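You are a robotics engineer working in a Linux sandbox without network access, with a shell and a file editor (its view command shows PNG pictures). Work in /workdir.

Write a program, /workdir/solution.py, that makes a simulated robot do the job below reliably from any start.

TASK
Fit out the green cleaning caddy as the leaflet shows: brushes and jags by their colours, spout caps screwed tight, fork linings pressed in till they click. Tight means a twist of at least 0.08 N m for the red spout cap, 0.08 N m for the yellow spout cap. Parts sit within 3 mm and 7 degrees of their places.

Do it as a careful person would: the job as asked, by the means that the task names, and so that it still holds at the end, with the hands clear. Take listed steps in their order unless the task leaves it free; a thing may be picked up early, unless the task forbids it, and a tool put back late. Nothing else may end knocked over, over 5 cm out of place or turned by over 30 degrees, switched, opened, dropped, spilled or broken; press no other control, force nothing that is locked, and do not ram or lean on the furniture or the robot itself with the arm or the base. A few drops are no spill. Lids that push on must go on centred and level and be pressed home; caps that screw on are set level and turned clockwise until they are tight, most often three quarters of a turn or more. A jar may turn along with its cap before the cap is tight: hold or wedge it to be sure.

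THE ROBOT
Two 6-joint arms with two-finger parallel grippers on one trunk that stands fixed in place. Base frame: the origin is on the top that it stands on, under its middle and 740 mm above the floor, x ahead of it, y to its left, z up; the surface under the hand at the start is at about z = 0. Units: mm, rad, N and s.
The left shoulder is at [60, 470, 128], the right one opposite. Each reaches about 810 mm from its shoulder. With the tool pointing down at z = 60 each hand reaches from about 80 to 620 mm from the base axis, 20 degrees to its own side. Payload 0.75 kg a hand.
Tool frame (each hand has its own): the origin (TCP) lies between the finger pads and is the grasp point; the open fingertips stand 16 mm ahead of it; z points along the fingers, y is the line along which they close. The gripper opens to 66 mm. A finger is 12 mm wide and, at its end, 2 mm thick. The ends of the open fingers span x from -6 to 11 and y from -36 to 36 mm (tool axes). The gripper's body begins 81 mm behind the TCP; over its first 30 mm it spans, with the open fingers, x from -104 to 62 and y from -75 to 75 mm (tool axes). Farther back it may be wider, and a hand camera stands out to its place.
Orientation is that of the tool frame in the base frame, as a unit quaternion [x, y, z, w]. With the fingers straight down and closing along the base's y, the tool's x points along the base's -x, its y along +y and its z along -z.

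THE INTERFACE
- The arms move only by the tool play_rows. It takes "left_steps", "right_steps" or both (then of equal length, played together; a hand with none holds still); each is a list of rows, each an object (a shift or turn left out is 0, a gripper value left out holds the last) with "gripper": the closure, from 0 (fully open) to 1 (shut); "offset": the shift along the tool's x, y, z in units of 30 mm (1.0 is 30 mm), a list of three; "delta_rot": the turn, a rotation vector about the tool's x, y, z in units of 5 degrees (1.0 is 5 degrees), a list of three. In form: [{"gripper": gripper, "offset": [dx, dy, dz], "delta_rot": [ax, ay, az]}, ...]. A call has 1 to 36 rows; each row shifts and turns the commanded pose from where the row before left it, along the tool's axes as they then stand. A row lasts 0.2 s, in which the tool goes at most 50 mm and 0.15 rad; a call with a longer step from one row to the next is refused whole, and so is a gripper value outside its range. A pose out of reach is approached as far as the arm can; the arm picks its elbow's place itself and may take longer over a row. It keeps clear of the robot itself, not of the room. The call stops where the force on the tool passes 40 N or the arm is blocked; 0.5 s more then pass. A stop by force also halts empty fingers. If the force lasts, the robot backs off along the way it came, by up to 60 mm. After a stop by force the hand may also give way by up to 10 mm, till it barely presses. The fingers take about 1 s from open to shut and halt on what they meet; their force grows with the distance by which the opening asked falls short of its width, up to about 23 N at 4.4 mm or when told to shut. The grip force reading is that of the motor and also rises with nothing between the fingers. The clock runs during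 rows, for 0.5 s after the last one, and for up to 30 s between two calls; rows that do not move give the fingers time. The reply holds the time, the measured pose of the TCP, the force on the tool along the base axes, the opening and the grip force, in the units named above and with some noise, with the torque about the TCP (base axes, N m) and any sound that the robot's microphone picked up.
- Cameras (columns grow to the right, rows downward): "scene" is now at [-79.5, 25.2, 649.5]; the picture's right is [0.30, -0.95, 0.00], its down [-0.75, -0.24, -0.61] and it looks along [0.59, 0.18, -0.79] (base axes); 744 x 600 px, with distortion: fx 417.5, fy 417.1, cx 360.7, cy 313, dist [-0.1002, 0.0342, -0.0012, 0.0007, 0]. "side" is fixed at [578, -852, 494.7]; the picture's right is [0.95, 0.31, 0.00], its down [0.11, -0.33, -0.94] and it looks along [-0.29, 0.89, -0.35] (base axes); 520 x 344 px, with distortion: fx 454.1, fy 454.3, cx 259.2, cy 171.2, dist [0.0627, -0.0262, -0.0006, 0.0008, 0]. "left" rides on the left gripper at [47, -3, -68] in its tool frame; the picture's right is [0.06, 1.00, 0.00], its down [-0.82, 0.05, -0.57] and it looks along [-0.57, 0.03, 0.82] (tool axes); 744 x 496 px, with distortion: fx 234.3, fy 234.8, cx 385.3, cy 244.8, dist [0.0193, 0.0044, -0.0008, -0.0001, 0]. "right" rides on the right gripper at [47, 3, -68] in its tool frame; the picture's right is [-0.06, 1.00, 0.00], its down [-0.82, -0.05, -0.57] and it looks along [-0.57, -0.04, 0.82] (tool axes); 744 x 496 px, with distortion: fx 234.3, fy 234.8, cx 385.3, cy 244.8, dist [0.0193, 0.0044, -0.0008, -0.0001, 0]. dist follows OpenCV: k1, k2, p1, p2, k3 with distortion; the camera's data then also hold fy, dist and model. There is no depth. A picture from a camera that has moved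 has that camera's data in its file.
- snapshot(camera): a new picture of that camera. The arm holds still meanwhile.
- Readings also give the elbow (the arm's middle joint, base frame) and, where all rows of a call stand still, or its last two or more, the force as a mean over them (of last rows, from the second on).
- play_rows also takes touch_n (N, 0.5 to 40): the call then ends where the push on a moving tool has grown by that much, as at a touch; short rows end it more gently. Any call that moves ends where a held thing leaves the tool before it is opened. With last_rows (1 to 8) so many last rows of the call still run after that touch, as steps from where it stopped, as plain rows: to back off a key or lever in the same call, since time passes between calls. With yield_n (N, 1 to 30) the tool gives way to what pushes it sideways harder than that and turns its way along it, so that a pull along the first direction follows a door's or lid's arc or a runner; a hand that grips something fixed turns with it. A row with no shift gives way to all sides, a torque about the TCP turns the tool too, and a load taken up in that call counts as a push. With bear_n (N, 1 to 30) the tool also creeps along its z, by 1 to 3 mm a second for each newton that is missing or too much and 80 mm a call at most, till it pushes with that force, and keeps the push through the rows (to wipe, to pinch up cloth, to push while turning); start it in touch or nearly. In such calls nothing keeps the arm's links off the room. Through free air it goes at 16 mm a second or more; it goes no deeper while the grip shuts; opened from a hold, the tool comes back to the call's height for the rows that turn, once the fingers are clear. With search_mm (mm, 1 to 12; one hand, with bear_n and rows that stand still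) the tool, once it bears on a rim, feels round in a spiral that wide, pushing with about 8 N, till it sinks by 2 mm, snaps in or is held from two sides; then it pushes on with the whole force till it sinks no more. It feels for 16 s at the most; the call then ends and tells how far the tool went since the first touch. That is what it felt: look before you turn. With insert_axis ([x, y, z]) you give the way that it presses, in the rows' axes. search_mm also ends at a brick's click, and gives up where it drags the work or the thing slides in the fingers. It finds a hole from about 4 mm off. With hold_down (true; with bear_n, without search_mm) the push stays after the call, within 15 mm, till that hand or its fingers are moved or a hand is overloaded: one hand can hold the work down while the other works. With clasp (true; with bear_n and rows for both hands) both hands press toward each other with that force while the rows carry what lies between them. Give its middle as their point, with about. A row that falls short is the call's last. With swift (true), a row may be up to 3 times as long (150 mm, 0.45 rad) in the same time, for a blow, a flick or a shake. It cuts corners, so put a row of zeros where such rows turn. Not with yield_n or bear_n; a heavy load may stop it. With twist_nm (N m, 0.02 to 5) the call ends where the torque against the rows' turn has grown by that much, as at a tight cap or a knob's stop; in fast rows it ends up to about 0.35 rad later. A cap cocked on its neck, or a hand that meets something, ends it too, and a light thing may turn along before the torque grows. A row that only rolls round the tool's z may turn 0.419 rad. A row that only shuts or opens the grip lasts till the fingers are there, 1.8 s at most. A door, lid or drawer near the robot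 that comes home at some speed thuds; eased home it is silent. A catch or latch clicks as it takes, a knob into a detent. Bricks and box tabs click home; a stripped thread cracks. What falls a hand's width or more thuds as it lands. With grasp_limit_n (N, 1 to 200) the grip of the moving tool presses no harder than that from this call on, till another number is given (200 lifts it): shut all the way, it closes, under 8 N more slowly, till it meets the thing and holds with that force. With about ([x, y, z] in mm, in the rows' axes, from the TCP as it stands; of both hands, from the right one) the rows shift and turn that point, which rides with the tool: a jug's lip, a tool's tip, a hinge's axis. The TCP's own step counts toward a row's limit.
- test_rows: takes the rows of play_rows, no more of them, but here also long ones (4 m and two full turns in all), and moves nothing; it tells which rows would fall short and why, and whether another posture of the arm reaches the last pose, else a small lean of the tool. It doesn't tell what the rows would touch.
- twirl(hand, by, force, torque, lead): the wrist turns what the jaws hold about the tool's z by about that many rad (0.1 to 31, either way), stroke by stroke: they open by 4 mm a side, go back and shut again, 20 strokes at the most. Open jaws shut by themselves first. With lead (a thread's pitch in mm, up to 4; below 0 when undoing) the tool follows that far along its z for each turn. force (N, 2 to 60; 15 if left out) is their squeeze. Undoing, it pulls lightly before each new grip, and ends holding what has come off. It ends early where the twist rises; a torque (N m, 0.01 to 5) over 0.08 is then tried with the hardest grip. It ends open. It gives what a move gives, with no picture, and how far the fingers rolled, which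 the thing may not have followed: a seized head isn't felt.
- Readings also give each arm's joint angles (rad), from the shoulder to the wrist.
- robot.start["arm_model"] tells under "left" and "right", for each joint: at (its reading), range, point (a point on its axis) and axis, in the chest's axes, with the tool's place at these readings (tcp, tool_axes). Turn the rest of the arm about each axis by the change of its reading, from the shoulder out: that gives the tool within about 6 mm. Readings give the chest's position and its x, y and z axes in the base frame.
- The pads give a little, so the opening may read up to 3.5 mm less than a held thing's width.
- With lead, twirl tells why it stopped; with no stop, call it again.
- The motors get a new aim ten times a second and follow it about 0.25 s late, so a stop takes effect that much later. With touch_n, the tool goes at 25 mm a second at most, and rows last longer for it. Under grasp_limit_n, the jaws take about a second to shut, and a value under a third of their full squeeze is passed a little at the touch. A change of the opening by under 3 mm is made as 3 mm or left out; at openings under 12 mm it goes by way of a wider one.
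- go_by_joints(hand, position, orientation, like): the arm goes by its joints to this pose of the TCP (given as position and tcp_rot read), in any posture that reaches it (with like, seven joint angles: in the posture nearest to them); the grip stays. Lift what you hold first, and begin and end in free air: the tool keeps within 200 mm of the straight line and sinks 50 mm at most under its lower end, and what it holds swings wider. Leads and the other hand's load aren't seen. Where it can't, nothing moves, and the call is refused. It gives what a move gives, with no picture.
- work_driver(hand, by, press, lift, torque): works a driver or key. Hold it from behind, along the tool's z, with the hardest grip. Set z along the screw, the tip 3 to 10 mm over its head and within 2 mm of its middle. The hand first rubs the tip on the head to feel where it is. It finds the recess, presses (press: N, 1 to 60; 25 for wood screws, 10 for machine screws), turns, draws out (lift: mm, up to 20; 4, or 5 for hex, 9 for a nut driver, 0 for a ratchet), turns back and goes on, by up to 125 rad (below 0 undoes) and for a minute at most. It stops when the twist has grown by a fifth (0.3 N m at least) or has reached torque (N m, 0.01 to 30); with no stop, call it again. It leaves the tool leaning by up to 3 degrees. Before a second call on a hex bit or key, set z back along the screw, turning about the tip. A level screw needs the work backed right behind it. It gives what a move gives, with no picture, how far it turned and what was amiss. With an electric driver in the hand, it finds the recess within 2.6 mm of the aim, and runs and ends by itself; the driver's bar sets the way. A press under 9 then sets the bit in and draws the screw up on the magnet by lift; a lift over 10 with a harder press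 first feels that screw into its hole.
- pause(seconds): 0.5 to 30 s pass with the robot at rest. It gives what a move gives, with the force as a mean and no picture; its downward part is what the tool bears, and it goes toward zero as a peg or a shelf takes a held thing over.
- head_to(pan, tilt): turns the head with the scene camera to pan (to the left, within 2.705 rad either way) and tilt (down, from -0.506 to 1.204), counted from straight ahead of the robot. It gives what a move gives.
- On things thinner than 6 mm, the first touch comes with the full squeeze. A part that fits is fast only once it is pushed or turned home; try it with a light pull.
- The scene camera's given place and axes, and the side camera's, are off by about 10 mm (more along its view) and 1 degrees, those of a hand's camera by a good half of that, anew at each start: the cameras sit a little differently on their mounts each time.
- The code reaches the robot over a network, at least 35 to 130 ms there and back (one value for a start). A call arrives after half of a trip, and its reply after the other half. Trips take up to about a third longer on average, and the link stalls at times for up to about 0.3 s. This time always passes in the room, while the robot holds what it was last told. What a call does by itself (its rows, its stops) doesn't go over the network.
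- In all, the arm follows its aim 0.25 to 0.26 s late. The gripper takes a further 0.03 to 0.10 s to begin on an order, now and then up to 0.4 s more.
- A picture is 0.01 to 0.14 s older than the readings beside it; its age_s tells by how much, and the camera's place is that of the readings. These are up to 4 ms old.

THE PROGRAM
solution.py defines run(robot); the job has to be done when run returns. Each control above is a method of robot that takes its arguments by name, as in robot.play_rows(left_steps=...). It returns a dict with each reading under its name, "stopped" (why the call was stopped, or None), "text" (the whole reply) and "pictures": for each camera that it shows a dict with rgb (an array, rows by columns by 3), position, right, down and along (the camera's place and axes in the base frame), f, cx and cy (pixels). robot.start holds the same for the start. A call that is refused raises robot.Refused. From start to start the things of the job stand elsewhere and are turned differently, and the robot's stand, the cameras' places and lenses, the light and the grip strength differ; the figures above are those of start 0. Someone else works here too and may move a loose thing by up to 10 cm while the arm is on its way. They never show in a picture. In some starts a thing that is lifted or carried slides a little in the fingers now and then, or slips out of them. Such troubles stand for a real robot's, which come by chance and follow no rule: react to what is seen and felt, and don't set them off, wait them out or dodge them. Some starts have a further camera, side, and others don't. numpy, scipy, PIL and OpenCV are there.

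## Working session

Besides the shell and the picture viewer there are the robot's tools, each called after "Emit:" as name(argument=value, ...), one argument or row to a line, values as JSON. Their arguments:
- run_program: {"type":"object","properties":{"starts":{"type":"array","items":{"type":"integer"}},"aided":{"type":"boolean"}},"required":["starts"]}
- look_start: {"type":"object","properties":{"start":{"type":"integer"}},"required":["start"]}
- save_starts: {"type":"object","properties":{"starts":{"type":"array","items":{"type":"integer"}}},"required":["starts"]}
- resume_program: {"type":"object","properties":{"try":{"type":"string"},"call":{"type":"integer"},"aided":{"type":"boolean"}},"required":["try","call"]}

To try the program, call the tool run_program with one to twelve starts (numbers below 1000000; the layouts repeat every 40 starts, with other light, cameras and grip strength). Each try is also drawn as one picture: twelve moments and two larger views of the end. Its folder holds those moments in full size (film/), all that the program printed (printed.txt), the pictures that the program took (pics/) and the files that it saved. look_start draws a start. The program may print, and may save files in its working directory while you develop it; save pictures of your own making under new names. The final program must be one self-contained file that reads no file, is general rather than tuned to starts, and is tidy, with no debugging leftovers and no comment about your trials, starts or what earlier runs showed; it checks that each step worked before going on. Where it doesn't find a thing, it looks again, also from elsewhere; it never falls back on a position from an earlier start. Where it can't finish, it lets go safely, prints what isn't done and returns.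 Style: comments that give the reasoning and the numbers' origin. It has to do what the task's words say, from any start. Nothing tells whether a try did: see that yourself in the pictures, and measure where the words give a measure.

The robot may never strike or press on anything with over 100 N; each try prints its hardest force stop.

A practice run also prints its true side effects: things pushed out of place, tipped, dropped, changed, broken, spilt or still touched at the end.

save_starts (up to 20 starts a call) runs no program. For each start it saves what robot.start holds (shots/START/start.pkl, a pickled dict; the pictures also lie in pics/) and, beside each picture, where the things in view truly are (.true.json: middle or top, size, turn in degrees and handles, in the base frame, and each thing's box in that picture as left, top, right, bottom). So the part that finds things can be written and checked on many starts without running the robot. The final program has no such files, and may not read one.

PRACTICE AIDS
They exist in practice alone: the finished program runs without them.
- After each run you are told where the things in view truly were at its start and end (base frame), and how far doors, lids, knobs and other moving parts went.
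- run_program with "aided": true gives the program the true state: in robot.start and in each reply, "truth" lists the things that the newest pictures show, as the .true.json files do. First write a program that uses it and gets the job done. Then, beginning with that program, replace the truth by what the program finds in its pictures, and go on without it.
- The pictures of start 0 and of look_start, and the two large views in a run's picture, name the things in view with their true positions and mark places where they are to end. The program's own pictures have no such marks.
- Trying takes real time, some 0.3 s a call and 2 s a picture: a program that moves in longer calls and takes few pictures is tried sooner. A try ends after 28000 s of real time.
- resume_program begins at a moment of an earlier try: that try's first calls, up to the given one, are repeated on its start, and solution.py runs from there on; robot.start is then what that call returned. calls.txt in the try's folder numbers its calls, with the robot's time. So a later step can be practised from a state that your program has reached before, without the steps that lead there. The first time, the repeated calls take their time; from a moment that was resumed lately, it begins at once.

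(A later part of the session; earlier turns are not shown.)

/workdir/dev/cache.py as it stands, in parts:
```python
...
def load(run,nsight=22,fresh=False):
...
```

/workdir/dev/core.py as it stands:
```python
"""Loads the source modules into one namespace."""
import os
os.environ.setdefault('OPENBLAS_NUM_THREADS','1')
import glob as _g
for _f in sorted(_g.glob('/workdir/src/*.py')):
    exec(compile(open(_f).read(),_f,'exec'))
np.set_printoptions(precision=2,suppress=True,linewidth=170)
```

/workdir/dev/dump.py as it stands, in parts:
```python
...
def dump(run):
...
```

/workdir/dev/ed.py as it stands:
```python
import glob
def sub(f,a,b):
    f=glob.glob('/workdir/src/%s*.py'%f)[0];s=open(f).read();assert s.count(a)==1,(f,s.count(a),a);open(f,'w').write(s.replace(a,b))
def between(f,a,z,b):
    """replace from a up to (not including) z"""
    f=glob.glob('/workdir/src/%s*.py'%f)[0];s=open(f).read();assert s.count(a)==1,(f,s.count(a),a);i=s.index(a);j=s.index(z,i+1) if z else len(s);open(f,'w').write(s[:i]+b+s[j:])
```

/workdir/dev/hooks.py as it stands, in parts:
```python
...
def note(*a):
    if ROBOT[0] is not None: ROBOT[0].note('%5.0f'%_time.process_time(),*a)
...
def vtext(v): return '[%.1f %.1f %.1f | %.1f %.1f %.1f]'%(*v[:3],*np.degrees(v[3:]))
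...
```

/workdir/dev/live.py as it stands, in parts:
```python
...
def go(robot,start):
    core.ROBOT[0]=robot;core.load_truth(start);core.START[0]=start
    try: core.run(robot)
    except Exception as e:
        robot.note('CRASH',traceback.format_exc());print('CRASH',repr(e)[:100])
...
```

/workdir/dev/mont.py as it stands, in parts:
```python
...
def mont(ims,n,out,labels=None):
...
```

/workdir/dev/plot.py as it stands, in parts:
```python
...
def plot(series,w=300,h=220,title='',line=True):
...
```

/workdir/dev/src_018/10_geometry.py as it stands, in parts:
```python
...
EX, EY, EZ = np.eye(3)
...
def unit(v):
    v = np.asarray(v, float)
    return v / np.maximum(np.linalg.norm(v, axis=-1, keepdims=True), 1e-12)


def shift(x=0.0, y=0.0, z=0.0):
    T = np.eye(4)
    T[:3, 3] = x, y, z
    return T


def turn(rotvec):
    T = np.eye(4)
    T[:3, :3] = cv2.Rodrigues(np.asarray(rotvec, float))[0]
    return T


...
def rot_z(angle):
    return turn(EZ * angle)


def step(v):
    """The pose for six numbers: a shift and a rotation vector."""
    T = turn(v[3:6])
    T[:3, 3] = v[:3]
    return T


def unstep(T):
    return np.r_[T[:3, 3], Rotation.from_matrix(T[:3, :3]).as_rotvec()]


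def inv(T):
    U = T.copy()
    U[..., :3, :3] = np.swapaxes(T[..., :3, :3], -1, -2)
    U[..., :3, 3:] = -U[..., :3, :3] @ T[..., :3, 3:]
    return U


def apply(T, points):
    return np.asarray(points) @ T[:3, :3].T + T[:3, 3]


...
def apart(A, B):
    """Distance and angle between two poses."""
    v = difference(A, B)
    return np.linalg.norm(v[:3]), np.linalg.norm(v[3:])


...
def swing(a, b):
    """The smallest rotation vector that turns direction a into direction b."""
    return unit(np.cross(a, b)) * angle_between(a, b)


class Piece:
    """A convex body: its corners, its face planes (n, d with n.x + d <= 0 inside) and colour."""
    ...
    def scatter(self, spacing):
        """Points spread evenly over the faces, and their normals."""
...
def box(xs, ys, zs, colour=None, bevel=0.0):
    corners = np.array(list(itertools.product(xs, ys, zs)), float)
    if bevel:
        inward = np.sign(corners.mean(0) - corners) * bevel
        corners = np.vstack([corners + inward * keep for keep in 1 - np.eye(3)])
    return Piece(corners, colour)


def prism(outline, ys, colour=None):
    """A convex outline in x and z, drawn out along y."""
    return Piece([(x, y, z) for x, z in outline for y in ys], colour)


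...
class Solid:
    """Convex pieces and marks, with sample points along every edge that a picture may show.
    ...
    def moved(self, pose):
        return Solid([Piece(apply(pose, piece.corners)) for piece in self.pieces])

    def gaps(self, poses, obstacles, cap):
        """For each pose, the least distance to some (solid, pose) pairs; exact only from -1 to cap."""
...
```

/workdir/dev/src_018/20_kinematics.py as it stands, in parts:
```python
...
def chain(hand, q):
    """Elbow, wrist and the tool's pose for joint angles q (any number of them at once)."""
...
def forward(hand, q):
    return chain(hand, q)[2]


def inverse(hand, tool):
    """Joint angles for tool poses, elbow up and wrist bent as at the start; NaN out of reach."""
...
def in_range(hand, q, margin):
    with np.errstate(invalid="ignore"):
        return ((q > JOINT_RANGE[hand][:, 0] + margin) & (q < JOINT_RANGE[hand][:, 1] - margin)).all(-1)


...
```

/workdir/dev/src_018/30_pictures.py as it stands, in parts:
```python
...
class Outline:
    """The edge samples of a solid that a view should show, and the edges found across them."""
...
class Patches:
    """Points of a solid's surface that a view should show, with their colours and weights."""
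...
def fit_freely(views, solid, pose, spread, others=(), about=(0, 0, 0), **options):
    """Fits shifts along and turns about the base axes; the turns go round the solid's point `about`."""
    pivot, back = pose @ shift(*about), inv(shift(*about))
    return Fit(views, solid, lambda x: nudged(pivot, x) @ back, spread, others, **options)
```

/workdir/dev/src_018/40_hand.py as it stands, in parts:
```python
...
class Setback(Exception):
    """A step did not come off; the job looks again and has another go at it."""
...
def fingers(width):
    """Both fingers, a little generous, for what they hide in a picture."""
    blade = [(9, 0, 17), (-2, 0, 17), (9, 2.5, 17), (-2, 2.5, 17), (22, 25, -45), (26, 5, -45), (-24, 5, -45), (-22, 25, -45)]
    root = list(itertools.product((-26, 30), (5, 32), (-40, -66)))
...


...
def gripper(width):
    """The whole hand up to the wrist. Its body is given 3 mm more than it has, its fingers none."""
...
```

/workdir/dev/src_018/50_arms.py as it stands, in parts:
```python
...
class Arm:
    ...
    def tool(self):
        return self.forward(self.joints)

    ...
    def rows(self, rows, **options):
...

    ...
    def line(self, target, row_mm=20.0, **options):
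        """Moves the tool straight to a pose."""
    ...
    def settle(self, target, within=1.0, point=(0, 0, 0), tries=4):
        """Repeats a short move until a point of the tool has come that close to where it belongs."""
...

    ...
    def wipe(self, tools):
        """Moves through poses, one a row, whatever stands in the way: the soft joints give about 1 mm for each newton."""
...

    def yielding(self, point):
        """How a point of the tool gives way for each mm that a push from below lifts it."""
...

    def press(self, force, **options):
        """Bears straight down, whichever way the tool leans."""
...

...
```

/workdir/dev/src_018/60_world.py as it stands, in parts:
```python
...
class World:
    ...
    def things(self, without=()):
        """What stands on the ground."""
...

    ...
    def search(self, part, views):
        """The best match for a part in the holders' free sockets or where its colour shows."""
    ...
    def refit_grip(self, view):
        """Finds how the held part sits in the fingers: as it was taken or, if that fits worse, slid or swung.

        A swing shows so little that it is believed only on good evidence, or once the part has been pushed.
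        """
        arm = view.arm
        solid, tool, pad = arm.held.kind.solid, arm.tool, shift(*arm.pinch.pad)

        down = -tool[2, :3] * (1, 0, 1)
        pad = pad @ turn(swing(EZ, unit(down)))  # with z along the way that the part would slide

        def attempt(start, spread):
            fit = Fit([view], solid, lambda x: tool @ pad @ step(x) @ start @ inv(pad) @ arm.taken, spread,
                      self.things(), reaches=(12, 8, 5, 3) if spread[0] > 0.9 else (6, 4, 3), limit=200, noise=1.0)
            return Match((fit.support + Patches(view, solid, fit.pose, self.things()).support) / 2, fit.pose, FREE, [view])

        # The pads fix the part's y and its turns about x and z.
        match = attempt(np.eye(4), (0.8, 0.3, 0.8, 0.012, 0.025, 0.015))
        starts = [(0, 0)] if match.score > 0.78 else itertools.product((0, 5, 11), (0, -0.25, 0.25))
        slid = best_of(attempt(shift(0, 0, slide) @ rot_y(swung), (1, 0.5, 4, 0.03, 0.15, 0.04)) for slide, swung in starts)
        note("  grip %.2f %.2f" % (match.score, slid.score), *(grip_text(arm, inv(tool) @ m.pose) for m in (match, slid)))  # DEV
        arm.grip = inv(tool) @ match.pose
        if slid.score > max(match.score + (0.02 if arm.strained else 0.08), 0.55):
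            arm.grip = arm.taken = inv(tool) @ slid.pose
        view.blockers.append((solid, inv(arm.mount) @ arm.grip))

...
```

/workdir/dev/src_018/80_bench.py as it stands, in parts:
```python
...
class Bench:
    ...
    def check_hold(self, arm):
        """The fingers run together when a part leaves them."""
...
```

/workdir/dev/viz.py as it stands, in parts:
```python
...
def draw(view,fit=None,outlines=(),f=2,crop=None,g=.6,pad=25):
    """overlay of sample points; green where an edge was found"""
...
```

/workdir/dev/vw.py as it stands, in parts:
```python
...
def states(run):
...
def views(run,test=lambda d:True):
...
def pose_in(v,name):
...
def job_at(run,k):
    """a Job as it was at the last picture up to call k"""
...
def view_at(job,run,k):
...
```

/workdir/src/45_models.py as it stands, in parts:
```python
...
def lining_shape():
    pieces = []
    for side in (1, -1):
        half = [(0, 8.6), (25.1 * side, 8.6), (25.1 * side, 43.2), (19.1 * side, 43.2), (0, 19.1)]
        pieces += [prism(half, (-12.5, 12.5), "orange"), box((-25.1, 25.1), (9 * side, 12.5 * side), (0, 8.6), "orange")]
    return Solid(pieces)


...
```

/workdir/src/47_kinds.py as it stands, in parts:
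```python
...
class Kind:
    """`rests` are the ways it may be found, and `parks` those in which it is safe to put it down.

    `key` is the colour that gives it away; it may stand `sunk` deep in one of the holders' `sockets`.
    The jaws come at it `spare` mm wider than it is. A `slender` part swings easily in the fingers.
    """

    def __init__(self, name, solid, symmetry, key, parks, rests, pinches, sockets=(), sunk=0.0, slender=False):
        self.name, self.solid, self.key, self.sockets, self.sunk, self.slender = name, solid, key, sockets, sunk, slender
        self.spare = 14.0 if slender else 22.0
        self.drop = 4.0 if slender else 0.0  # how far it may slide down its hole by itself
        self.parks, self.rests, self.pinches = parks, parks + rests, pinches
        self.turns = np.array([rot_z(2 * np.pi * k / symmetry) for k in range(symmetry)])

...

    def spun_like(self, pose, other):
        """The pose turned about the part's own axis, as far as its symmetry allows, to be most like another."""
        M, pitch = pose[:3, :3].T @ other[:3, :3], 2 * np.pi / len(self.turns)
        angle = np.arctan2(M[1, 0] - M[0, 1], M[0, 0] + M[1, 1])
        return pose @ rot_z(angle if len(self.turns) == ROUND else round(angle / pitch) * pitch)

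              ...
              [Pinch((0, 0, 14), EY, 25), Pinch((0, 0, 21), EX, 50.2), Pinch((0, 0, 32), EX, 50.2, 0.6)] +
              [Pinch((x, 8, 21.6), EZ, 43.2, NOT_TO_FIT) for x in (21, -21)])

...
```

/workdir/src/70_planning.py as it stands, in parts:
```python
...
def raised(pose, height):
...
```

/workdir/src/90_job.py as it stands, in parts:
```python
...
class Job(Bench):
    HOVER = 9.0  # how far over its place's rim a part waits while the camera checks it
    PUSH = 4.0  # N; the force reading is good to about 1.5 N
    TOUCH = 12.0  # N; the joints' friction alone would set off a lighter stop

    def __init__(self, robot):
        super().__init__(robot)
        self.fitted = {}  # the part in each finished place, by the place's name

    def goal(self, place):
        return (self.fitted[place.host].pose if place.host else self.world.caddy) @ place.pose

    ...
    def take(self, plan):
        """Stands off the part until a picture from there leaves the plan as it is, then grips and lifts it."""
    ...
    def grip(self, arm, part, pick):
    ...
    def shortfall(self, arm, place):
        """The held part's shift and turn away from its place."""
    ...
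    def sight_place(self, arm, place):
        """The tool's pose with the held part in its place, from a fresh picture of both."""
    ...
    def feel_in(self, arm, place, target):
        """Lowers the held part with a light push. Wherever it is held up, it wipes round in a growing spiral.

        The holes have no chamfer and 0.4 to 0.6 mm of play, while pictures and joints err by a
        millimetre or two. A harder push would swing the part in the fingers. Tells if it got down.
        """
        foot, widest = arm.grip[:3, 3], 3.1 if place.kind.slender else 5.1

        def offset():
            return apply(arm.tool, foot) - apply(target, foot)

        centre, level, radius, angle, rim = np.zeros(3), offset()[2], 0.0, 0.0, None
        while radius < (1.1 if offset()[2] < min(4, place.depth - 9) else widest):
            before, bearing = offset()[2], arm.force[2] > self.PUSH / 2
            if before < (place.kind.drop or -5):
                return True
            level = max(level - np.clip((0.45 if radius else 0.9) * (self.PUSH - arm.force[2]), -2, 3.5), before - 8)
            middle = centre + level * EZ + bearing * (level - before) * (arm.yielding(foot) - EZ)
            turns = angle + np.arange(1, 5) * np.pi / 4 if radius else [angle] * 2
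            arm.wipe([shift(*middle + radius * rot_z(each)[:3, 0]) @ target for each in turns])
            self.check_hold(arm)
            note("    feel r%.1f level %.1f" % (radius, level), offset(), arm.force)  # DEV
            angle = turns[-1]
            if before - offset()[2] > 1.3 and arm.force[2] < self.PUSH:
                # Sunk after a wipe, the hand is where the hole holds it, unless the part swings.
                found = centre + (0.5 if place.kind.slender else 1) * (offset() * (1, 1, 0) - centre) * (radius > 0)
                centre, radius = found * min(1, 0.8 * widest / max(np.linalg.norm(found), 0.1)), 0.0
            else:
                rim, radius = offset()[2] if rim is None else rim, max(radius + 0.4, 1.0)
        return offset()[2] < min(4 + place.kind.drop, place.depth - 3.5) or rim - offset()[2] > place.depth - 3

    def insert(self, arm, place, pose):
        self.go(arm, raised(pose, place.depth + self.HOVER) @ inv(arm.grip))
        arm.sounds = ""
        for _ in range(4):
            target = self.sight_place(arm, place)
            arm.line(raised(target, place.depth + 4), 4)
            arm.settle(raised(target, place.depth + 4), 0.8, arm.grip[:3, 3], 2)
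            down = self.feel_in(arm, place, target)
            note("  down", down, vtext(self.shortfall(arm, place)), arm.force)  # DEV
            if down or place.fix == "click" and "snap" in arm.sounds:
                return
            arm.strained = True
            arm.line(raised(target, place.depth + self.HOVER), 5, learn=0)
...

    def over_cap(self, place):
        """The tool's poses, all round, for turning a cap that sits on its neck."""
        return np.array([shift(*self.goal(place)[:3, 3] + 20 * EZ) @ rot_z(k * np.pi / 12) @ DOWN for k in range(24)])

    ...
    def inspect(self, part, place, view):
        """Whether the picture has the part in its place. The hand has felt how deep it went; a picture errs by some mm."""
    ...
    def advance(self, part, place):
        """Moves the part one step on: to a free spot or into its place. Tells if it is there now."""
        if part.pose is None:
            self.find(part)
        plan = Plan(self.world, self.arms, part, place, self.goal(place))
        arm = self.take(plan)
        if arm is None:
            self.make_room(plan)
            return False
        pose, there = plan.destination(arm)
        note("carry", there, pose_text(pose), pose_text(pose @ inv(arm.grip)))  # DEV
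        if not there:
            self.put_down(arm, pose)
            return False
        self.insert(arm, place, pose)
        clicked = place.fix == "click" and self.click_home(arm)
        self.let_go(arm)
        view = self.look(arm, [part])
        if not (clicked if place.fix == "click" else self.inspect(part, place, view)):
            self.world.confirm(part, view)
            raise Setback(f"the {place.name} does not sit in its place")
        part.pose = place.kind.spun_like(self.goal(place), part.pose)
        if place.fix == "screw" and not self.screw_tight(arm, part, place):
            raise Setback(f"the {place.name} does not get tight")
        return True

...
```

```bash
cd /workdir/dev; cat > q4.py <<'E'
from vw import *
from core import *
import re
ims=[];L=[]
for s in (84,86,83,118,82,81):
    run='019_start%d'%s
    S=list(states(run));i=[i for i,d in enumerate(S) if d['held']=='fork lining' and d['tool'][2,3]>150][0];k=S[i]['k']
    prev=job_at(run,k-1);job=job_at(run,k);v=view_at(job,run,k);arm=job.arms['left'];W=job.world
    pa=prev.arms['left'];part=min([p for p in prev.world.parts if p.kind.name=='fork lining' and p.pose is not None],key=lambda p:np.linalg.norm(p.middle-pa.tool[:3,3]))
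    g=inv(pa.tool)@part.pose;g=shift(0,-apply(g,(0,0,14))[1],0)@g;pad=shift(3,0,10);solid=LINING.solid
    for z,sp in ((0,(0.8,0.3,0.8,0.012,0.025,0.015)),(5,(1,.5,4,.03,.15,.04))):
        fit=Fit([v],solid,lambda x:v.tool@pad@step(x)@shift(0,0,z)@inv(pad)@g,sp,W.things(),reaches=(12,8,5,3) if z else (6,4,3),limit=200,noise=1.0)
        P=Patches(v,solid,fit.pose,W.things());print(s,z,'%.2f %.2f'%(fit.support,P.support),fit.count,fit.x[:3].round(1),np.degrees(fit.x[3:6]).round(1))
        if s in(84,86,118): ims.append(draw(v,outlines=[Outline(v,solid,fit.pose)],f=1.3,crop=(210,60,550,400),g=.6));L.append('%d z%d'%(s,z))
mont(ims[::2]+ims[1::2],3,'a',L[::2]+L[1::2])
E
python3 q4.py
```

```text
84 0 0.65 0.73 121 [ 2.2  0.1 -0.5] [0.5 1.1 0.4]
84 5 0.72 0.80 102 [0.7 0.2 0.8] [0.4 1.6 0.3]
86 0 0.76 0.71 110 [-0.1 -0.1 -0.8] [ 0.  -0.7  0.6]
86 5 0.81 0.79 103 [-1.6  0.4 -0.2] [-0.4  0.3  0.2]
83 0 0.78 0.70 105 [-0.4 -0.   0.5] [-0.4 -1.1  0. ]
83 5 0.80 0.71 89 [-1.7  0.2  1.2] [-0.6  0.7 -0.3]
118 0 0.64 0.71 101 [ 0.4  0.1 -1.1] [ 0.4 -0.9 -0.2]
118 5 0.77 0.82 89 [-0.4  0.4 -0.1] [-0.   0.5 -0.7]
82 0 0.49 0.74 107 [-0.6  0.3 -0.3] [0.9 0.4 0.2]
82 5 0.78 0.78 100 [-2.1  0.3  0.4] [ 0.3  1.9 -0.3]
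81 0 0.50 0.63 107 [-0.9  0.4  0.3] [ 0.3 -2.2 -0.3]
81 5 0.89 0.79 91 [-2.  -0.1  1.4] [ 0.3 -1.6 -0.3]
```

View /workdir/pics/a.png

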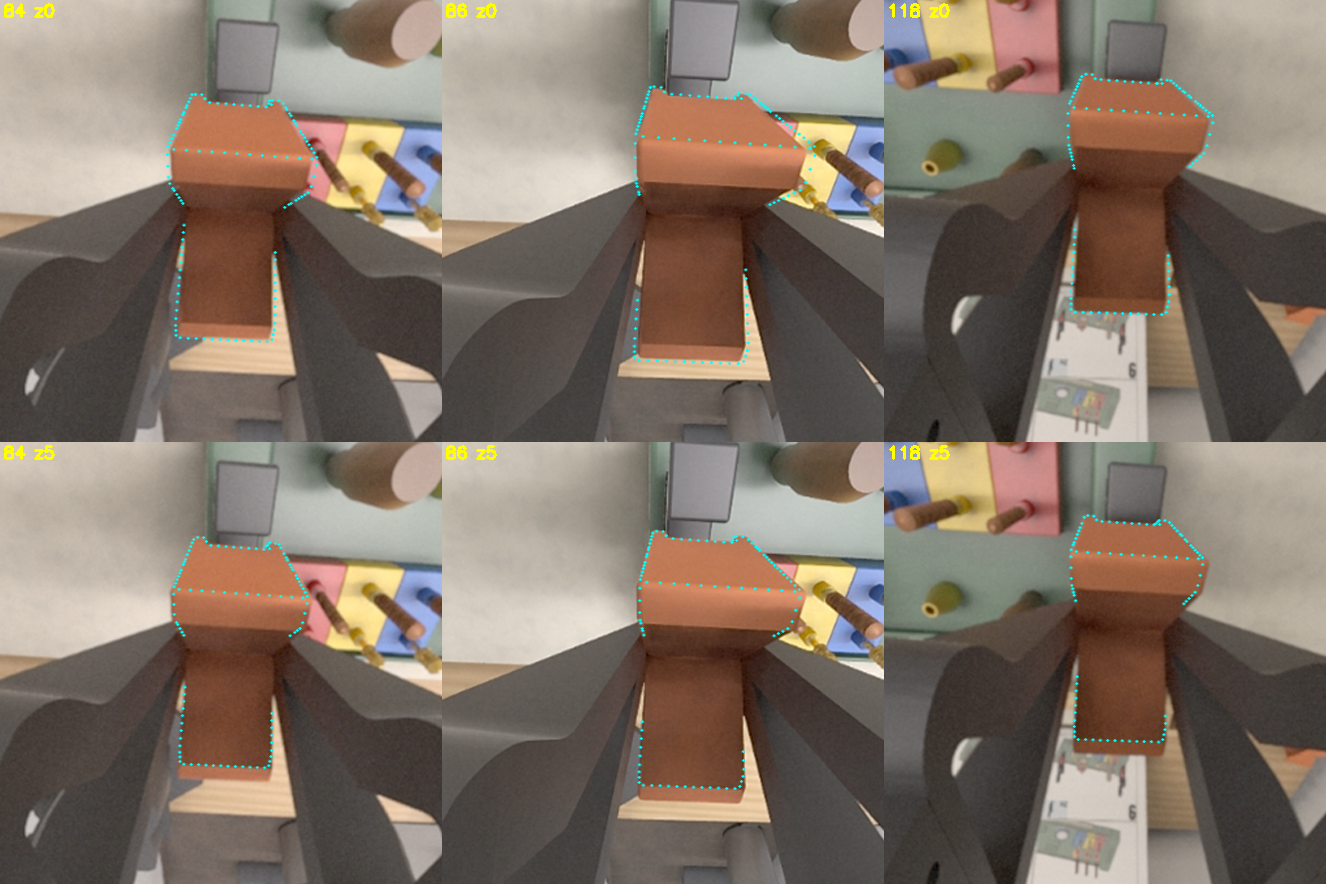

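```bash
cd /workdir/dev; cat > q5.py <<'E'
from vw import *
from core import *
V=[]
for s in (84,86,83,118,82,81,80,85,87,93):
    run='019_start%d'%s
    vs=list(views(run,lambda d:'fork lining' in d['about'] and d['held'] is None and d['tool'][2,3]<120))
    for v in vs[::max(1,len(vs)//6)][:6]:
        P=pose_in(v,'fork lining')
        if P is not None and np.linalg.norm(P[:3,3]-v.tool[:3,3])<100 and (abs(P[2,2])>.99 or abs(P[2,1])>.99): V.append((v,P))
print(len(V),sum(P[2,2]>.9 for v,P in V))
def shape(t,ts,L,H,inner,vb,sk,si,bev=0):
    pieces=[]
    for side in(1,-1):
        half=[(0,sk),(L*side,sk),(L*side,H),(inner*side,H),(0,vb)]
        pieces+=[prism(half,(-t,t),'orange'),box((-L,L),(si*side,ts*side),(0,sk),'orange')]
    return Solid(pieces)
def score(p):
    S=shape(*p);o=[]
    for v,P in V:
        f=fit_freely([v],S,P,(3,3,1.0,.012,.012,.1),reaches=(5,3),limit=150);o.append(f.support)
    return np.mean(o)
Fit.SIZE_SLACK=0.02
p=np.array([12.5,12.5,25.1,43.2,19.1,19.1,8.6,9]);best=score(p);print(best)
for st in(.6,.6,.3,.3,.15):
    for i in range(8):
        for sg in(1,-1):
            q=p.copy();q[i]+=sg*st;s=score(q)
            if s>best+2e-4: p,best=q,s;break
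    print(p.round(2),round(best,4),flush=True)
E
time python3 q5.py
```

```text
58 23
0.9021062
[12.5 12.5 25.1 43.2 19.7 19.1  8.   9.6] 0.9114
[12.5 12.5 25.1 43.2 19.7 19.1  8.   9.6] 0.9114
[12.5 12.5 25.4 43.5 19.7 19.1  8.3  9.9] 0.9229
[12.5 12.5 25.4 43.5 19.7 19.1  8.3  9.9] 0.9229
[12.5  12.5  25.4  43.5  19.85 19.1   8.3   9.9 ] 0.9233
real	0m19.664s
user	0m19.342s
sys	0m0.254s
```

```bash
cd /workdir/dev; sed -n '/^class Piece/,$p' ../src/10_geometry.py | grep -n "def \|^class " ; sed -n '/^class Solid/,/def distance/p' ../src/10_geometry.py; sed -n '/def moved/,/^$/p' ../src/10_geometry.py;  sed -n '/def gaps/,/^$/p' ../src/10_geometry.py; cat solution_live.py; cat live.py
```

```text
1:class Piece:
4:    def __init__(self, corners, colour=None):
13:    def distance(self, points):
18:    def fences(self):
24:    def gap(self, poses, other):
26:        def beyond(fences, corners):
31:    def hides(self, eye, points, margin):
41:    def top(self, xy, pose):
48:    def scatter(self, spacing):
58:    def edges(self):
68:def box(xs, ys, zs, colour=None, bevel=0.0):
76:def prism(outline, ys, colour=None):
81:def ring(radius, z, at=(0, 0), sides=24):
87:def lathe(profile, colour=None, at=(0, 0), sides=24):
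92:def rectangle(centre, size, z):
97:class Mark:
100:    def __init__(self, points, normal, colour=None):
103:    def covers(self, points):
107:    def edges(self):
116:class Solid:
123:    def __init__(self, pieces, marks=(), spacing=2.0, rounded=False):
131:    def edges(self):
151:    def distance(self, points):
155:    def skin(self):
167:    def hides(self, eye, points, margin):
177:    def seen_from(self, eye):
185:    def moved(self, pose):
188:    def gaps(self, poses, obstacles, cap):
class Solid:
    """Convex pieces and marks, with sample points along every edge that a picture may show.

    An edge shows where it is the outline as seen from the camera. If it is sharp it shows
    between two visible faces too, unless `rounded` says that the real edges are eased.
    """

    def __init__(self, pieces, marks=(), spacing=2.0, rounded=False):
        self.pieces, self.marks = list(pieces), list(marks)
        self.corners = np.vstack([piece.corners for piece in self.pieces])
        self.centre = (self.corners.min(0) + self.corners.max(0)) / 2
        self.radius = np.linalg.norm(self.corners - self.centre, axis=1).max()
        self.spacing, self.rounded = spacing, rounded

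    def edges(self):
        rows = []
        for owner in self.pieces + self.marks:
            is_mark = isinstance(owner, Mark)
            for a, b, n1, n2 in owner.edges():
                length = np.linalg.norm(b - a)
                count = max(1, round(length / self.spacing))
                sharp = is_mark or (n1 @ n2 < 0.6 and not self.rounded)
                rows += [(*(a + (b - a) * (k + 0.5) / count), *((b - a) / count), *n1, *n2, sharp, is_mark)
                         for k in range(count)]
        rows = np.array(rows)
        # A seam where one piece lies against another is no edge of the whole.
        buried = np.zeros(len(rows), bool)
        for face, other in ((6, 9), (9, 6)):
            n, m = rows[:, face:face + 3], rows[:, other:other + 3]
            inward = -unit(m - n * (m * n).sum(1, keepdims=True))
            buried |= self.distance(rows[:, :3] + 0.2 * n + 0.05 * inward) < 0
        rows = rows[~buried | (rows[:, 13] > 0)]
        return Edges(*(part.copy() for part in np.split(rows[:, :12], 4, axis=1)), rows[:, 12] > 0)

    def distance(self, points):
    def moved(self, pose):
        return Solid([Piece(apply(pose, piece.corners)) for piece in self.pieces])

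    def gaps(self, poses, obstacles, cap):
        """For each pose, the least distance to some (solid, pose) pairs; exact only from -1 to cap."""
        gap = np.full(len(poses), float(cap))
        centres = np.array([(*piece.centre, 1) for piece in self.pieces])
        radii = np.array([piece.radius for piece in self.pieces])
        middles = (poses @ np.r_[self.centre, 1])[:, :3]
        for solid, at in obstacles:
            close = np.linalg.norm(middles - apply(at, solid.centre), axis=1) < self.radius + solid.radius + cap
            close = np.flatnonzero(close & (gap > -1))
            local = inv(at) @ poses[close]
            spheres = np.swapaxes(local @ centres.T, 1, 2)[..., :3]
            for other in solid.pieces if len(close) else ():
                least = other.distance(spheres) - radii
                for k in np.flatnonzero(least.min(0) < cap):
                    near = (least[:, k] < gap[close]) & (gap[close] > -1)
                    if near.any():
                        gap[close[near]] = np.minimum(gap[close[near]], self.pieces[k].gap(local[near], other))
        return gap
import sys
sys.path.insert(0,'/workdir/dev')
import live
def run(robot): live.live(robot)
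from core import *
import core,rec,os,re,traceback
exec(open('/workdir/dev/hooks.py').read(),core.__dict__)
def go(robot,start):
    core.ROBOT[0]=robot;core.load_truth(start);core.START[0]=start
    try: core.run(robot)
    except Exception as e:
        robot.note('CRASH',traceback.format_exc());print('CRASH',repr(e)[:100])
def live(robot):
    core.LIVE[0]=True
    go(rec.Rec(robot),int(re.search(r'start(\d+)',os.getcwd()).group(1)))
VIEWS={}
def replay(run,upto=10**9,quiet=False):
    r=rec.Replay(run,upto);r.quiet=quiet;core.ROBOT[0]=r;core.START[0]=int(re.search(r"start(\d+)",run).group(1));core.load_truth(core.START[0]);job=core.Job(r)
    VIEWS.clear();look=core.Arm.look
    def spy(self):
        v=look(self);VIEWS[r.n]=v;return v
    core.Arm.look=spy
    try: job.run()
    except r.End: pass
    except core.Setback as e: print('Setback',e)
    finally: core.Arm.look=look
    return job
```

```bash
cd /workdir/dev; sed -n '/^class Piece/,/def distance/p' ../src/10_geometry.py; cat > e2.py <<'E'
from ed import *
sub('10',"Piece(apply(pose, piece.corners)) for","Piece(apply(pose, piece.corners), piece.colour) for")
sub('45',"half = [(0, 8.6), (25.1 * side, 8.6), (25.1 * side, 43.2), (19.1 * side, 43.2), (0, 19.1)]","half = [(0, 8.4), (25.3 * side, 8.4), (25.3 * side, 43.4), (19.7 * side, 43.4), (0, 19.1)]")
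sub('45','box((-25.1, 25.1), (9 * side, 12.5 * side), (0, 8.6), "orange")','box((-25.3, 25.3), (9.5 * side, 12.5 * side), (0, 8.4), "orange")')
sub('47','''    The jaws come at it `spare` mm wider than it is. A `slender` part swings easily in the fingers.
''','''    The jaws come at it `spare` mm wider than it is. A `slender` part swings easily in the fingers,
    and a `soft` one is flattened by them.
''')
sub('47',"sunk=0.0, slender=False):\n        self.name, self.solid, self.key, self.sockets, self.sunk, self.slender = name, solid, key, sockets, sunk, slender\n",
 "sunk=0.0, slender=False, soft=False):\n        self.name, self.solid, self.key, self.sockets, self.sunk = name, solid, key, sockets, sunk\n        self.slender, self.soft = slender, soft\n")
sub('47','''    def spun_like(''','''    def squeezed(self, pinch, width):
        """Its shape between fingers that stand so far apart."""
        squash = np.diag(np.r_[1 - (1 - width / pinch.width) * np.abs(pinch.axis), 1])
        return self.solid.moved(shift(*pinch.point) @ squash @ inv(shift(*pinch.point))) if self.soft else self.solid

    def spun_like(''')
sub('47',"NOT_TO_FIT) for x in (21, -21)])","NOT_TO_FIT) for x in (21, -21)], soft=True)")
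sub('60',"        solid, tool, pad = arm.held.kind.solid, arm.tool, shift(*arm.pinch.pad)\n\n        down = -tool[2, :3] * (1, 0, 1)\n        pad = pad @ turn(swing(EZ, unit(down)))  # with z along the way that the part would slide\n",
 "        solid, tool = arm.held.kind.squeezed(arm.pinch, arm.width), arm.tool\n        pad = shift(*arm.pinch.pad) @ turn(swing(EZ, unit(-tool[2, :3] * (1, 0, 1))))  # with z the way that the part would slide\n")
E
python3 e2.py; sed -i 's/solid=LINING.solid/solid=LINING.squeezed(LINING.pinches[0],arm.width)/' q4.py; python3 q4.py
```

```text
class Piece:
    """A convex body: its corners, its face planes (n, d with n.x + d <= 0 inside) and colour."""

    def __init__(self, corners, colour=None):
        self.corners = np.asarray(corners, float)
        self.colour = colour
        self.hull = ConvexHull(self.corners)
        _, first = np.unique(np.round(self.hull.equations, 4) + 0.0, axis=0, return_index=True)
        self.planes = self.hull.equations[first]
        self.centre = (self.corners.min(0) + self.corners.max(0)) / 2
        self.radius = np.linalg.norm(self.corners - self.centre, axis=1).max()

    def distance(self, points):
84 0 0.85 0.80 132 [1.5 0.1 1.2] [0.4 0.6 0.3]
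84 5 0.53 0.80 120 [ 0.3 -0.4  1.5] [-0.   1.7  0.2]
86 0 0.87 0.83 128 [-1.3  0.1  1.2] [-0.6 -0.5 -0.2]
86 5 0.52 0.80 123 [-1.8 -0.4  0.3] [-0.8  0.4  0.1]
83 0 0.92 0.78 120 [-1.   0.   1.9] [-0.4 -0.4 -0.2]
83 5 0.57 0.69 110 [-0.5 -0.3  0.5] [-0.9  2.4  0.4]
118 0 0.84 0.78 122 [-0.3  0.1  0.5] [ 0.3 -0.3 -0.5]
118 5 0.52 0.84 109 [ 0.3 -0.1 -0.4] [-0.9  2.2 -0.5]
82 0 0.74 0.82 124 [-1.3  0.1  1.1] [ 0.8  0.5 -0.3]
82 5 0.54 0.80 114 [-0.6  0.  -0.6] [-0.3  4.2  0.3]
81 0 0.70 0.74 117 [-1.2 -0.4  1.6] [ 0.1 -2.1 -0.6]
81 5 0.86 0.87 103 [-3.   0.1  3.6] [ 0.1 -1.4 -0.6]
```

```bash
cd /workdir/dev; cat > e3.py <<'E'
from ed import *
between('90','''        The holes have no chamfer''','''    def over_cap(''','''        The holes have no chamfer and 0.4 to 0.6 mm of play, while pictures and joints err by a
        millimetre or two. A harder push would swing the part in the fingers. Tells if it got down.
        """
        # Friction holds the part back by some 3.5 mm of the spiral's radius. One held far from its foot swings instead.
        foot, widest = arm.grip[:3, 3], 3.1 if place.kind.slender else 5.1 if arm.pinch.point[2] > 35 else 9.0

        def offset():
            return apply(arm.tool, foot) - apply(target, foot)

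        centre, level, radius, angle, rim = np.zeros(3), offset()[2], 0.0, 0.0, None
        while radius < (1.1 if offset()[2] < min(4, place.depth - 4.5) else widest):
            before, bearing = offset()[2], arm.force[2] > self.PUSH / 2
            if before < (place.kind.drop or -5):
                return True
            level = max(level - np.clip((0.45 if radius else 0.9) * (self.PUSH - arm.force[2]), -2, 3.5), before - 8)
            middle = centre + level * EZ + bearing * (level - before) * (arm.yielding(foot) - EZ)
            turns = np.linspace(angle, angle + np.pi, max(5, round(radius)))[1:] if radius else [angle] * 2
            arm.wipe([shift(*middle + radius * rot_z(each)[:3, 0]) @ target for each in turns])
            self.check_hold(arm)
            note("    feel r%.1f level %.1f" % (radius, level), offset(), arm.force)  # DEV
            angle = turns[-1]
            if before - offset()[2] > 1.3 and arm.force[2] < self.PUSH:
                # Sunk after a wipe, the hand is where the hole holds it, unless the part swings.
                found = centre + (0.5 if place.kind.slender else 1) * (offset() * (1, 1, 0) - centre) * (radius > 0)
                centre, radius = found * min(1, min(0.8 * widest, 5) / max(np.linalg.norm(found), 0.1)), 0.0
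            elif np.hypot(*arm.force[:2]) > self.SHOVE:
                break
            else:
                rim, radius = offset()[2] if rim is None else rim, max(radius + max(0.4, widest / 13), 1.0)
        bottom = min(4 + place.kind.drop, place.depth - 3.5)
        return offset()[2] < bottom or rim is not None and rim - offset()[2] > place.depth - 3

    def insert(self, arm, place, pose):
        self.go(arm, raised(pose, place.depth + self.HOVER) @ inv(arm.grip))
        arm.sounds = ""
        for _ in range(4):
            target = self.sight_place(arm, place)
            arm.line(raised(target, place.depth + 4), 4)
            arm.settle(raised(target, place.depth + 4), 0.8, arm.grip[:3, 3], 2)
            down = self.feel_in(arm, place, target)
            note("  down", down, vtext(self.shortfall(arm, place)), arm.force)  # DEV
            if self.click_home(arm, down) if place.fix == "click" else down:
                return
            arm.strained = True
            arm.line(raised(target, place.depth + self.HOVER), 5, learn=0)
            self.check_hold(arm)
        raise Setback(f"the {place.name} does not go in")

    def click_home(self, arm, down):
        """Once the part is down, presses ever harder, up to what a push fit may take. Tells if it has clicked."""
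        for force in (18, 25, 30):
            if down and "snap" not in arm.sounds:
                arm.press(force)
                note("  click", force, arm.force, arm.sounds)  # DEV
        return "snap" in arm.sounds

''')
sub('90',"    TOUCH = 12.0 ","    SHOVE = 11.0  # N sideways; the caddy slides from about 15\n    TOUCH = 12.0 ")
sub('90','''        clicked = place.fix == "click" and self.click_home(arm)
''','')
sub('90','''if not (clicked if place.fix == "click" else self.inspect(part, place, view)):''','''if place.fix != "click" and not self.inspect(part, place, view):''')
E
python3 e3.py; cat > x_self.py <<'E'
import sys
sys.path.insert(0,'/workdir/dev')
from core import *
import pickle
def run(robot):
    rng=np.random.default_rng(int(__import__('os').getcwd().split('start')[1]));out=[]
    arms={h:Arm(robot,h) for h in HANDS}
    while len(out)<450:
        h='left' if rng.random()<.8 else 'right';arm=arms[h];S=SHOULDER[h]
        a=rng.uniform(-1.5,1.4)*(1 if h=='left' else -1);d=np.array([np.cos(a),np.sin(a),0])
        R=turn(rot_z(rng.uniform(0,6.3))[:3,0]*rng.uniform(0,1.1))@rot_z(rng.uniform(0,6.3))@DOWN
        z=rng.uniform(25,230)
        T=np.array([shift(*(S*(1,1,0)+d*r+(0,0,z)))@R for r in np.linspace(380,50,34)])
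        q=inverse(h,T);ok=in_range(h,q,0.03)
        if not ok[:8].all(): continue
        n=len(ok) if ok.all() else ok.argmin()
        if np.abs(np.diff(q[:n],axis=0)).max()>.4: continue
        P=[arm.aim,forward(h,(q[0]+arm.q)/2)]+list(T[:n]);rows=[]
        for A,B in zip(P,P[1:]):
            v=unstep(inv(A)@B);rows.append({'offset':(v[:3]/30).tolist(),'delta_rot':(v[3:]/(5*DEG)).tolist()})
        try: t=robot.test_rows(**{h+'_steps':rows})['text']
        except robot.Refused as e: t='refused '+str(e)
        out.append((h,q[:n],t))
    pickle.dump(out,open('self.pkl','wb'))
E
cp x_self.py ../solution.py
```

```text
(no output)
```

Emit:
run_program(
  starts=[0,1],
  aided=true,
)

```text
start 0: the program ran to its end; ended at 66 s after 450 calls; force stops 0; side effects: none; picture: runs/020_start0/film.png
truly, at the start (base frame, mm): caddy fork middle [445.0, 425.0, 85.0], turned -90.0 degrees; caddy fork middle [445.0, 495.0, 85.0], turned -90.0 degrees; three colour tip block middle [227.0, 493.0, 32.0], turned -166.0 degrees; red bore brush middle [455.0, 162.0, 56.0], turned -90.0 degrees; yellow bore brush middle [455.0, 330.0, 56.0], turned -90.0 degrees; blue bore brush middle [455.0, 106.0, 56.0], turned -90.0 degrees; red patch jag middle [455.0, 50.0, 47.0], turned -90.0 degrees; yellow patch jag middle [455.0, 218.0, 47.0], turned -90.0 degrees; blue patch jag middle [455.0, 274.0, 47.0], turned -90.0 degrees; square solvent bottle middle [231.0, -71.0, 55.0], turned -107.0 degrees; square oil bottle middle [475.0, -184.0, 52.0], turned -140.0 degrees; patch tin middle [171.0, 110.0, 21.0], turned 17.0 degrees; wooden rod handle middle [410.0, -205.0, 71.0], turned -90.0 degrees; brass rod guide middle [533.0, -136.0, 15.0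], turned -124.0 degrees; orange fork lining middle [455.0, 580.0, 34.0], turned -90.0 degrees; orange fork lining middle [370.0, 580.0, 34.0], turned -90.0 degrees
truly, at the end (base frame, mm): caddy fork middle [445.0, 425.0, 85.0], turned -90.0 degrees; caddy fork middle [445.0, 495.0, 85.0], turned -90.0 degrees; three colour tip block middle [227.0, 493.0, 32.0], turned -166.0 degrees; red bore brush middle [455.0, 162.0, 56.0], turned -90.0 degrees; yellow bore brush middle [455.0, 330.0, 56.0], turned -90.0 degrees; blue bore brush middle [455.0, 106.0, 56.0], turned -90.0 degrees; red patch jag middle [455.0, 50.0, 47.0], turned -90.0 degrees; yellow patch jag middle [455.0, 218.0, 47.0], turned -90.0 degrees; blue patch jag middle [455.0, 274.0, 47.0], turned -90.0 degrees; square solvent bottle middle [231.0, -71.0, 55.0], turned -107.0 degrees; square oil bottle middle [475.0, -184.0, 52.0], turned -140.0 degrees; patch tin middle [171.0, 110.0, 21.0], turned 17.0 degrees; wooden rod handle middle [410.0, -205.0, 71.0], turned -90.0 degrees; brass rod guide middle [533.0, -136.0, 15.0], turned -124.0 degrees; orange fork lining middle [455.0, 580.0, 34.0], turned -90.0 degrees; orange fork lining middle [370.0, 580.0, 34.0], turned -90.0 degrees

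start 1: the program ran to its end; ended at 60 s after 450 calls; force stops 0; side effects: none; picture: runs/020_start1/film.png
truly, at the start (base frame, mm): caddy fork middle [445.0, 425.0, 85.0], turned -90.0 degrees; caddy fork middle [445.0, 495.0, 85.0], turned -90.0 degrees; three colour tip block middle [271.0, 579.0, 32.0], turned 8.0 degrees; red bore brush middle [455.0, 162.0, 56.0], turned -90.0 degrees; yellow bore brush middle [455.0, 330.0, 56.0], turned -90.0 degrees; blue bore brush middle [455.0, 106.0, 56.0], turned -90.0 degrees; red patch jag middle [455.0, 50.0, 47.0], turned -90.0 degrees; yellow patch jag middle [455.0, 218.0, 47.0], turned -90.0 degrees; blue patch jag middle [455.0, 274.0, 47.0], turned -90.0 degrees; square solvent bottle middle [446.0, -69.0, 55.0], turned 20.0 degrees; square oil bottle middle [600.0, -129.0, 17.0], turned -8.0 degrees; patch tin middle [209.0, -72.0, 27.0], turned -18.0 degrees; wooden rod handle middle [410.0, -205.0, 71.0], turned -90.0 degrees; brass rod guide middle [326.0, -163.0, 27.0], turned -84.0 degrees; orange fork lining middle [488.0, 573.0, 25.0], turned 41.0 degrees; orange fork lining middle [383.0, 561.0, 25.0], turned 103.0 degrees
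truly, at the end (base frame, mm): caddy fork middle [445.0, 425.0, 85.0], turned -90.0 degrees; caddy fork middle [445.0, 495.0, 85.0], turned -90.0 degrees; three colour tip block middle [271.0, 579.0, 32.0], turned 8.0 degrees; red bore brush middle [455.0, 162.0, 56.0], turned -90.0 degrees; yellow bore brush middle [455.0, 330.0, 56.0], turned -90.0 degrees; blue bore brush middle [455.0, 106.0, 56.0], turned -90.0 degrees; red patch jag middle [455.0, 50.0, 47.0], turned -90.0 degrees; yellow patch jag middle [455.0, 218.0, 47.0], turned -90.0 degrees; blue patch jag middle [455.0, 274.0, 47.0], turned -90.0 degrees; square solvent bottle middle [446.0, -69.0, 55.0], turned 20.0 degrees; square oil bottle middle [600.0, -129.0, 17.0], turned -8.0 degrees; patch tin middle [209.0, -72.0, 27.0], turned -18.0 degrees; wooden rod handle middle [410.0, -205.0, 71.0], turned -90.0 degrees; brass rod guide middle [326.0, -163.0, 27.0], turned -84.0 degrees; orange fork lining middle [488.0, 573.0, 25.0], turned 41.0 degrees; orange fork lining middle [383.0, 561.0, 25.0], turned 103.0 degrees
```

```bash
cd /workdir/dev; cp solution_live.py ../solution.py; cat > q6.py <<'E'
from core import *
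import pickle,collections
D=sum([pickle.load(open(f'/workdir/runs/020_start{s}/self.pkl','rb')) for s in(0,1)],[])
C=collections.Counter();B=[];OK=[]
for h,q,t in D:
    m=re.search(r'row ([\d, ]+) \(row (\d+): ([^;]*); short by ([\d.]+)',t)
    if not m: C[t[:30]]+=1;OK+=[(h,x) for x in q];continue
    k=int(m.group(2))-3;C[(m.group(3)[:30],k>0)]+=1
    if k>0:
        OK+=[(h,x) for x in q[:k]]
        if 'body' in m.group(3): s=min(10,float(m.group(4)))/10;B.append((h,q[k]*(1-s)+q[k-1]*s))
print(C);pickle.dump((B,OK),open('self2.pkl','wb'))
G=gripper(66);rows=[]
for h,q in B:
    T=forward(h,q)[None];g=[min(Solid([p]).gaps(T,[(s,np.eye(4))],150)[0] for s in ROBOT_PARTS) for p in G.pieces];e,w,_=chain(h,q)
    rows.append((min(g),int(np.argmin(g)),q[2],q[4],q[3],q[0]*(1 if h=='left' else -1),np.hypot(*(w-SHOULDER[h])[:2]),w[2],T[0,2,3]))
R=np.array(rows);print(np.percentile(R[:,0],[0,10,25,50,75,90,100]).round())
for p in range(10):
    r=R[R[:,1]==p]
    if len(r): print(p,len(r),np.percentile(r[:,0],[0,25,50,75,100]).round())
np.set_printoptions(suppress=True,linewidth=150);print(R[np.argsort(-R[:,0])][:120:5].round(2))
E
python3 q6.py
```

```text
Counter({("the arm would meet the robot's", True): 574, 'every row is in reach': 230, ("the arm would meet the robot's", False): 88, ('the arm would meet the other a', False): 8})
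[-61. -43. -31. -12.  12.  27. 150.]
0 139 [-60. -39. -18.  22. 150.]
1 120 [-56. -32. -20.  15.  78.]
2 10 [-47. -41. -25. -15.  20.]
3 13 [-40. -36. -24.  16. 145.]
4 138 [-61. -14.   0.  11. 111.]
5 5 [-15. -15. -12. -12.  -5.]
6 33 [-61. -31. -16.  -2. 112.]
7 61 [-52. -28. -14.   8. 146.]
8 55 [-52. -39. -14.   9. 117.]
[[150.     0.     2.24   0.91  -1.1    1.13 265.51 297.61 178.26]
 [150.     0.     1.48   1.97  -0.55   1.14 475.79 222.29 116.08]
 [150.     0.     2.26   1.14  -1.17   1.13 271.78 278.12 174.45]
 [112.26   6.     2.46   0.91  -1.22   1.13 253.51 170.98  38.89]
 [ 94.58   8.     2.33   1.14  -1.2    1.13 280.16 209.81 104.49]
 [ 72.89   4.     2.29   1.56   0.77   1.12 279.51 247.16 132.14]
 [ 56.66   0.     2.21   1.58  -0.14   1.12 166.55 405.55 207.74]
 [ 42.1    0.     2.36   1.34  -0.18   1.14 265.18 230.08  57.04]
 [ 31.98   0.     2.28   1.54   0.19   0.54 298.4  188.08  55.56]
 [ 30.98   0.     2.33   1.41  -0.02   0.73 275.34 225.07  58.55]
 [ 29.53   0.     2.22   1.63   0.01   0.46 317.32 171.87  55.39]
 [ 27.62   0.     2.43   1.33   0.07  -1.02 244.67 231.48  56.39]
 [ 26.6    0.     2.32   1.46  -0.13  -0.37 288.27 189.36  45.83]
 [ 23.97   3.     2.59   1.04   0.45  -0.68 207.6  206.    28.01]
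 [ 23.19   3.     2.4    1.46  -0.21   1.13 185.77 330.52 137.87]
 [ 22.93   0.     2.37   1.47   0.16   0.86 245.33 266.05  91.61]
 [ 22.16   1.     2.35   1.44   0.06   0.95 264.17 242.6   72.72]
 [ 20.87   4.     2.58   0.88  -0.21   0.58 201.74 222.45  25.85]
 [ 20.32   2.     2.43   1.5   -0.57  -0.71 263.78 149.6   54.04]
 [ 19.33   1.     2.41   1.5   -0.31  -0.94 247.36 241.39  86.94]
 [ 18.34   1.     2.33   1.48   0.37   0.08 291.34 148.73  34.89]
 [ 17.47   4.     2.4    1.38   0.02  -0.15 234.08 267.49  82.8 ]
 [ 16.64   4.     2.53   1.11   0.48  -0.65 229.67 194.15  26.05]
 [ 15.91   1.     2.45   1.24  -0.01  -0.77 250.13 201.83  28.94]]
```

```bash
cd /workdir/dev; cat > q7.py <<'E'
from core import *
import pickle
import matplotlib;matplotlib.use('Agg');import matplotlib.pyplot as plt
B,OK=pickle.load(open('self2.pkl','rb'))
def feats(L):
    o=[]
    for h,q in L:
        e,w,T=chain(h,q);s=1 if h=='left' else -1;S=SHOULDER[h]
        o.append((q[0]*s,q[1],q[2],q[4],np.hypot(*(T[:3,3]-S)[:2]),T[2,3],np.hypot(*(w-S)[:2]),w[2],s,T[0,3],T[1,3]*s))
    return np.array(o)
b,k=feats(B),feats(OK[::2])
f,A=plt.subplots(1,3,figsize=(16,5.5))
for ax,(i,j,n) in zip(A,((0,1,'waist/shoulder'),(4,5,'tcp r/z'),(0,4,'waist/tcp r'))):
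    ax.plot(k[:,i],k[:,j],'.',ms=2,c='0.7');ax.scatter(b[:,i],b[:,j],s=9,c=np.where(b[:,8]>0,'r','b'));ax.set_title(n)
plt.tight_layout();plt.savefig('/workdir/pics/a.png',dpi=85)
E
python3 q7.py 2>&1 | tail -3
```

```text
    import matplotlib;matplotlib.use('Agg');import matplotlib.pyplot as plt
    ^^^^^^^^^^^^^^^^^
ModuleNotFoundError: No module named 'matplotlib'
```

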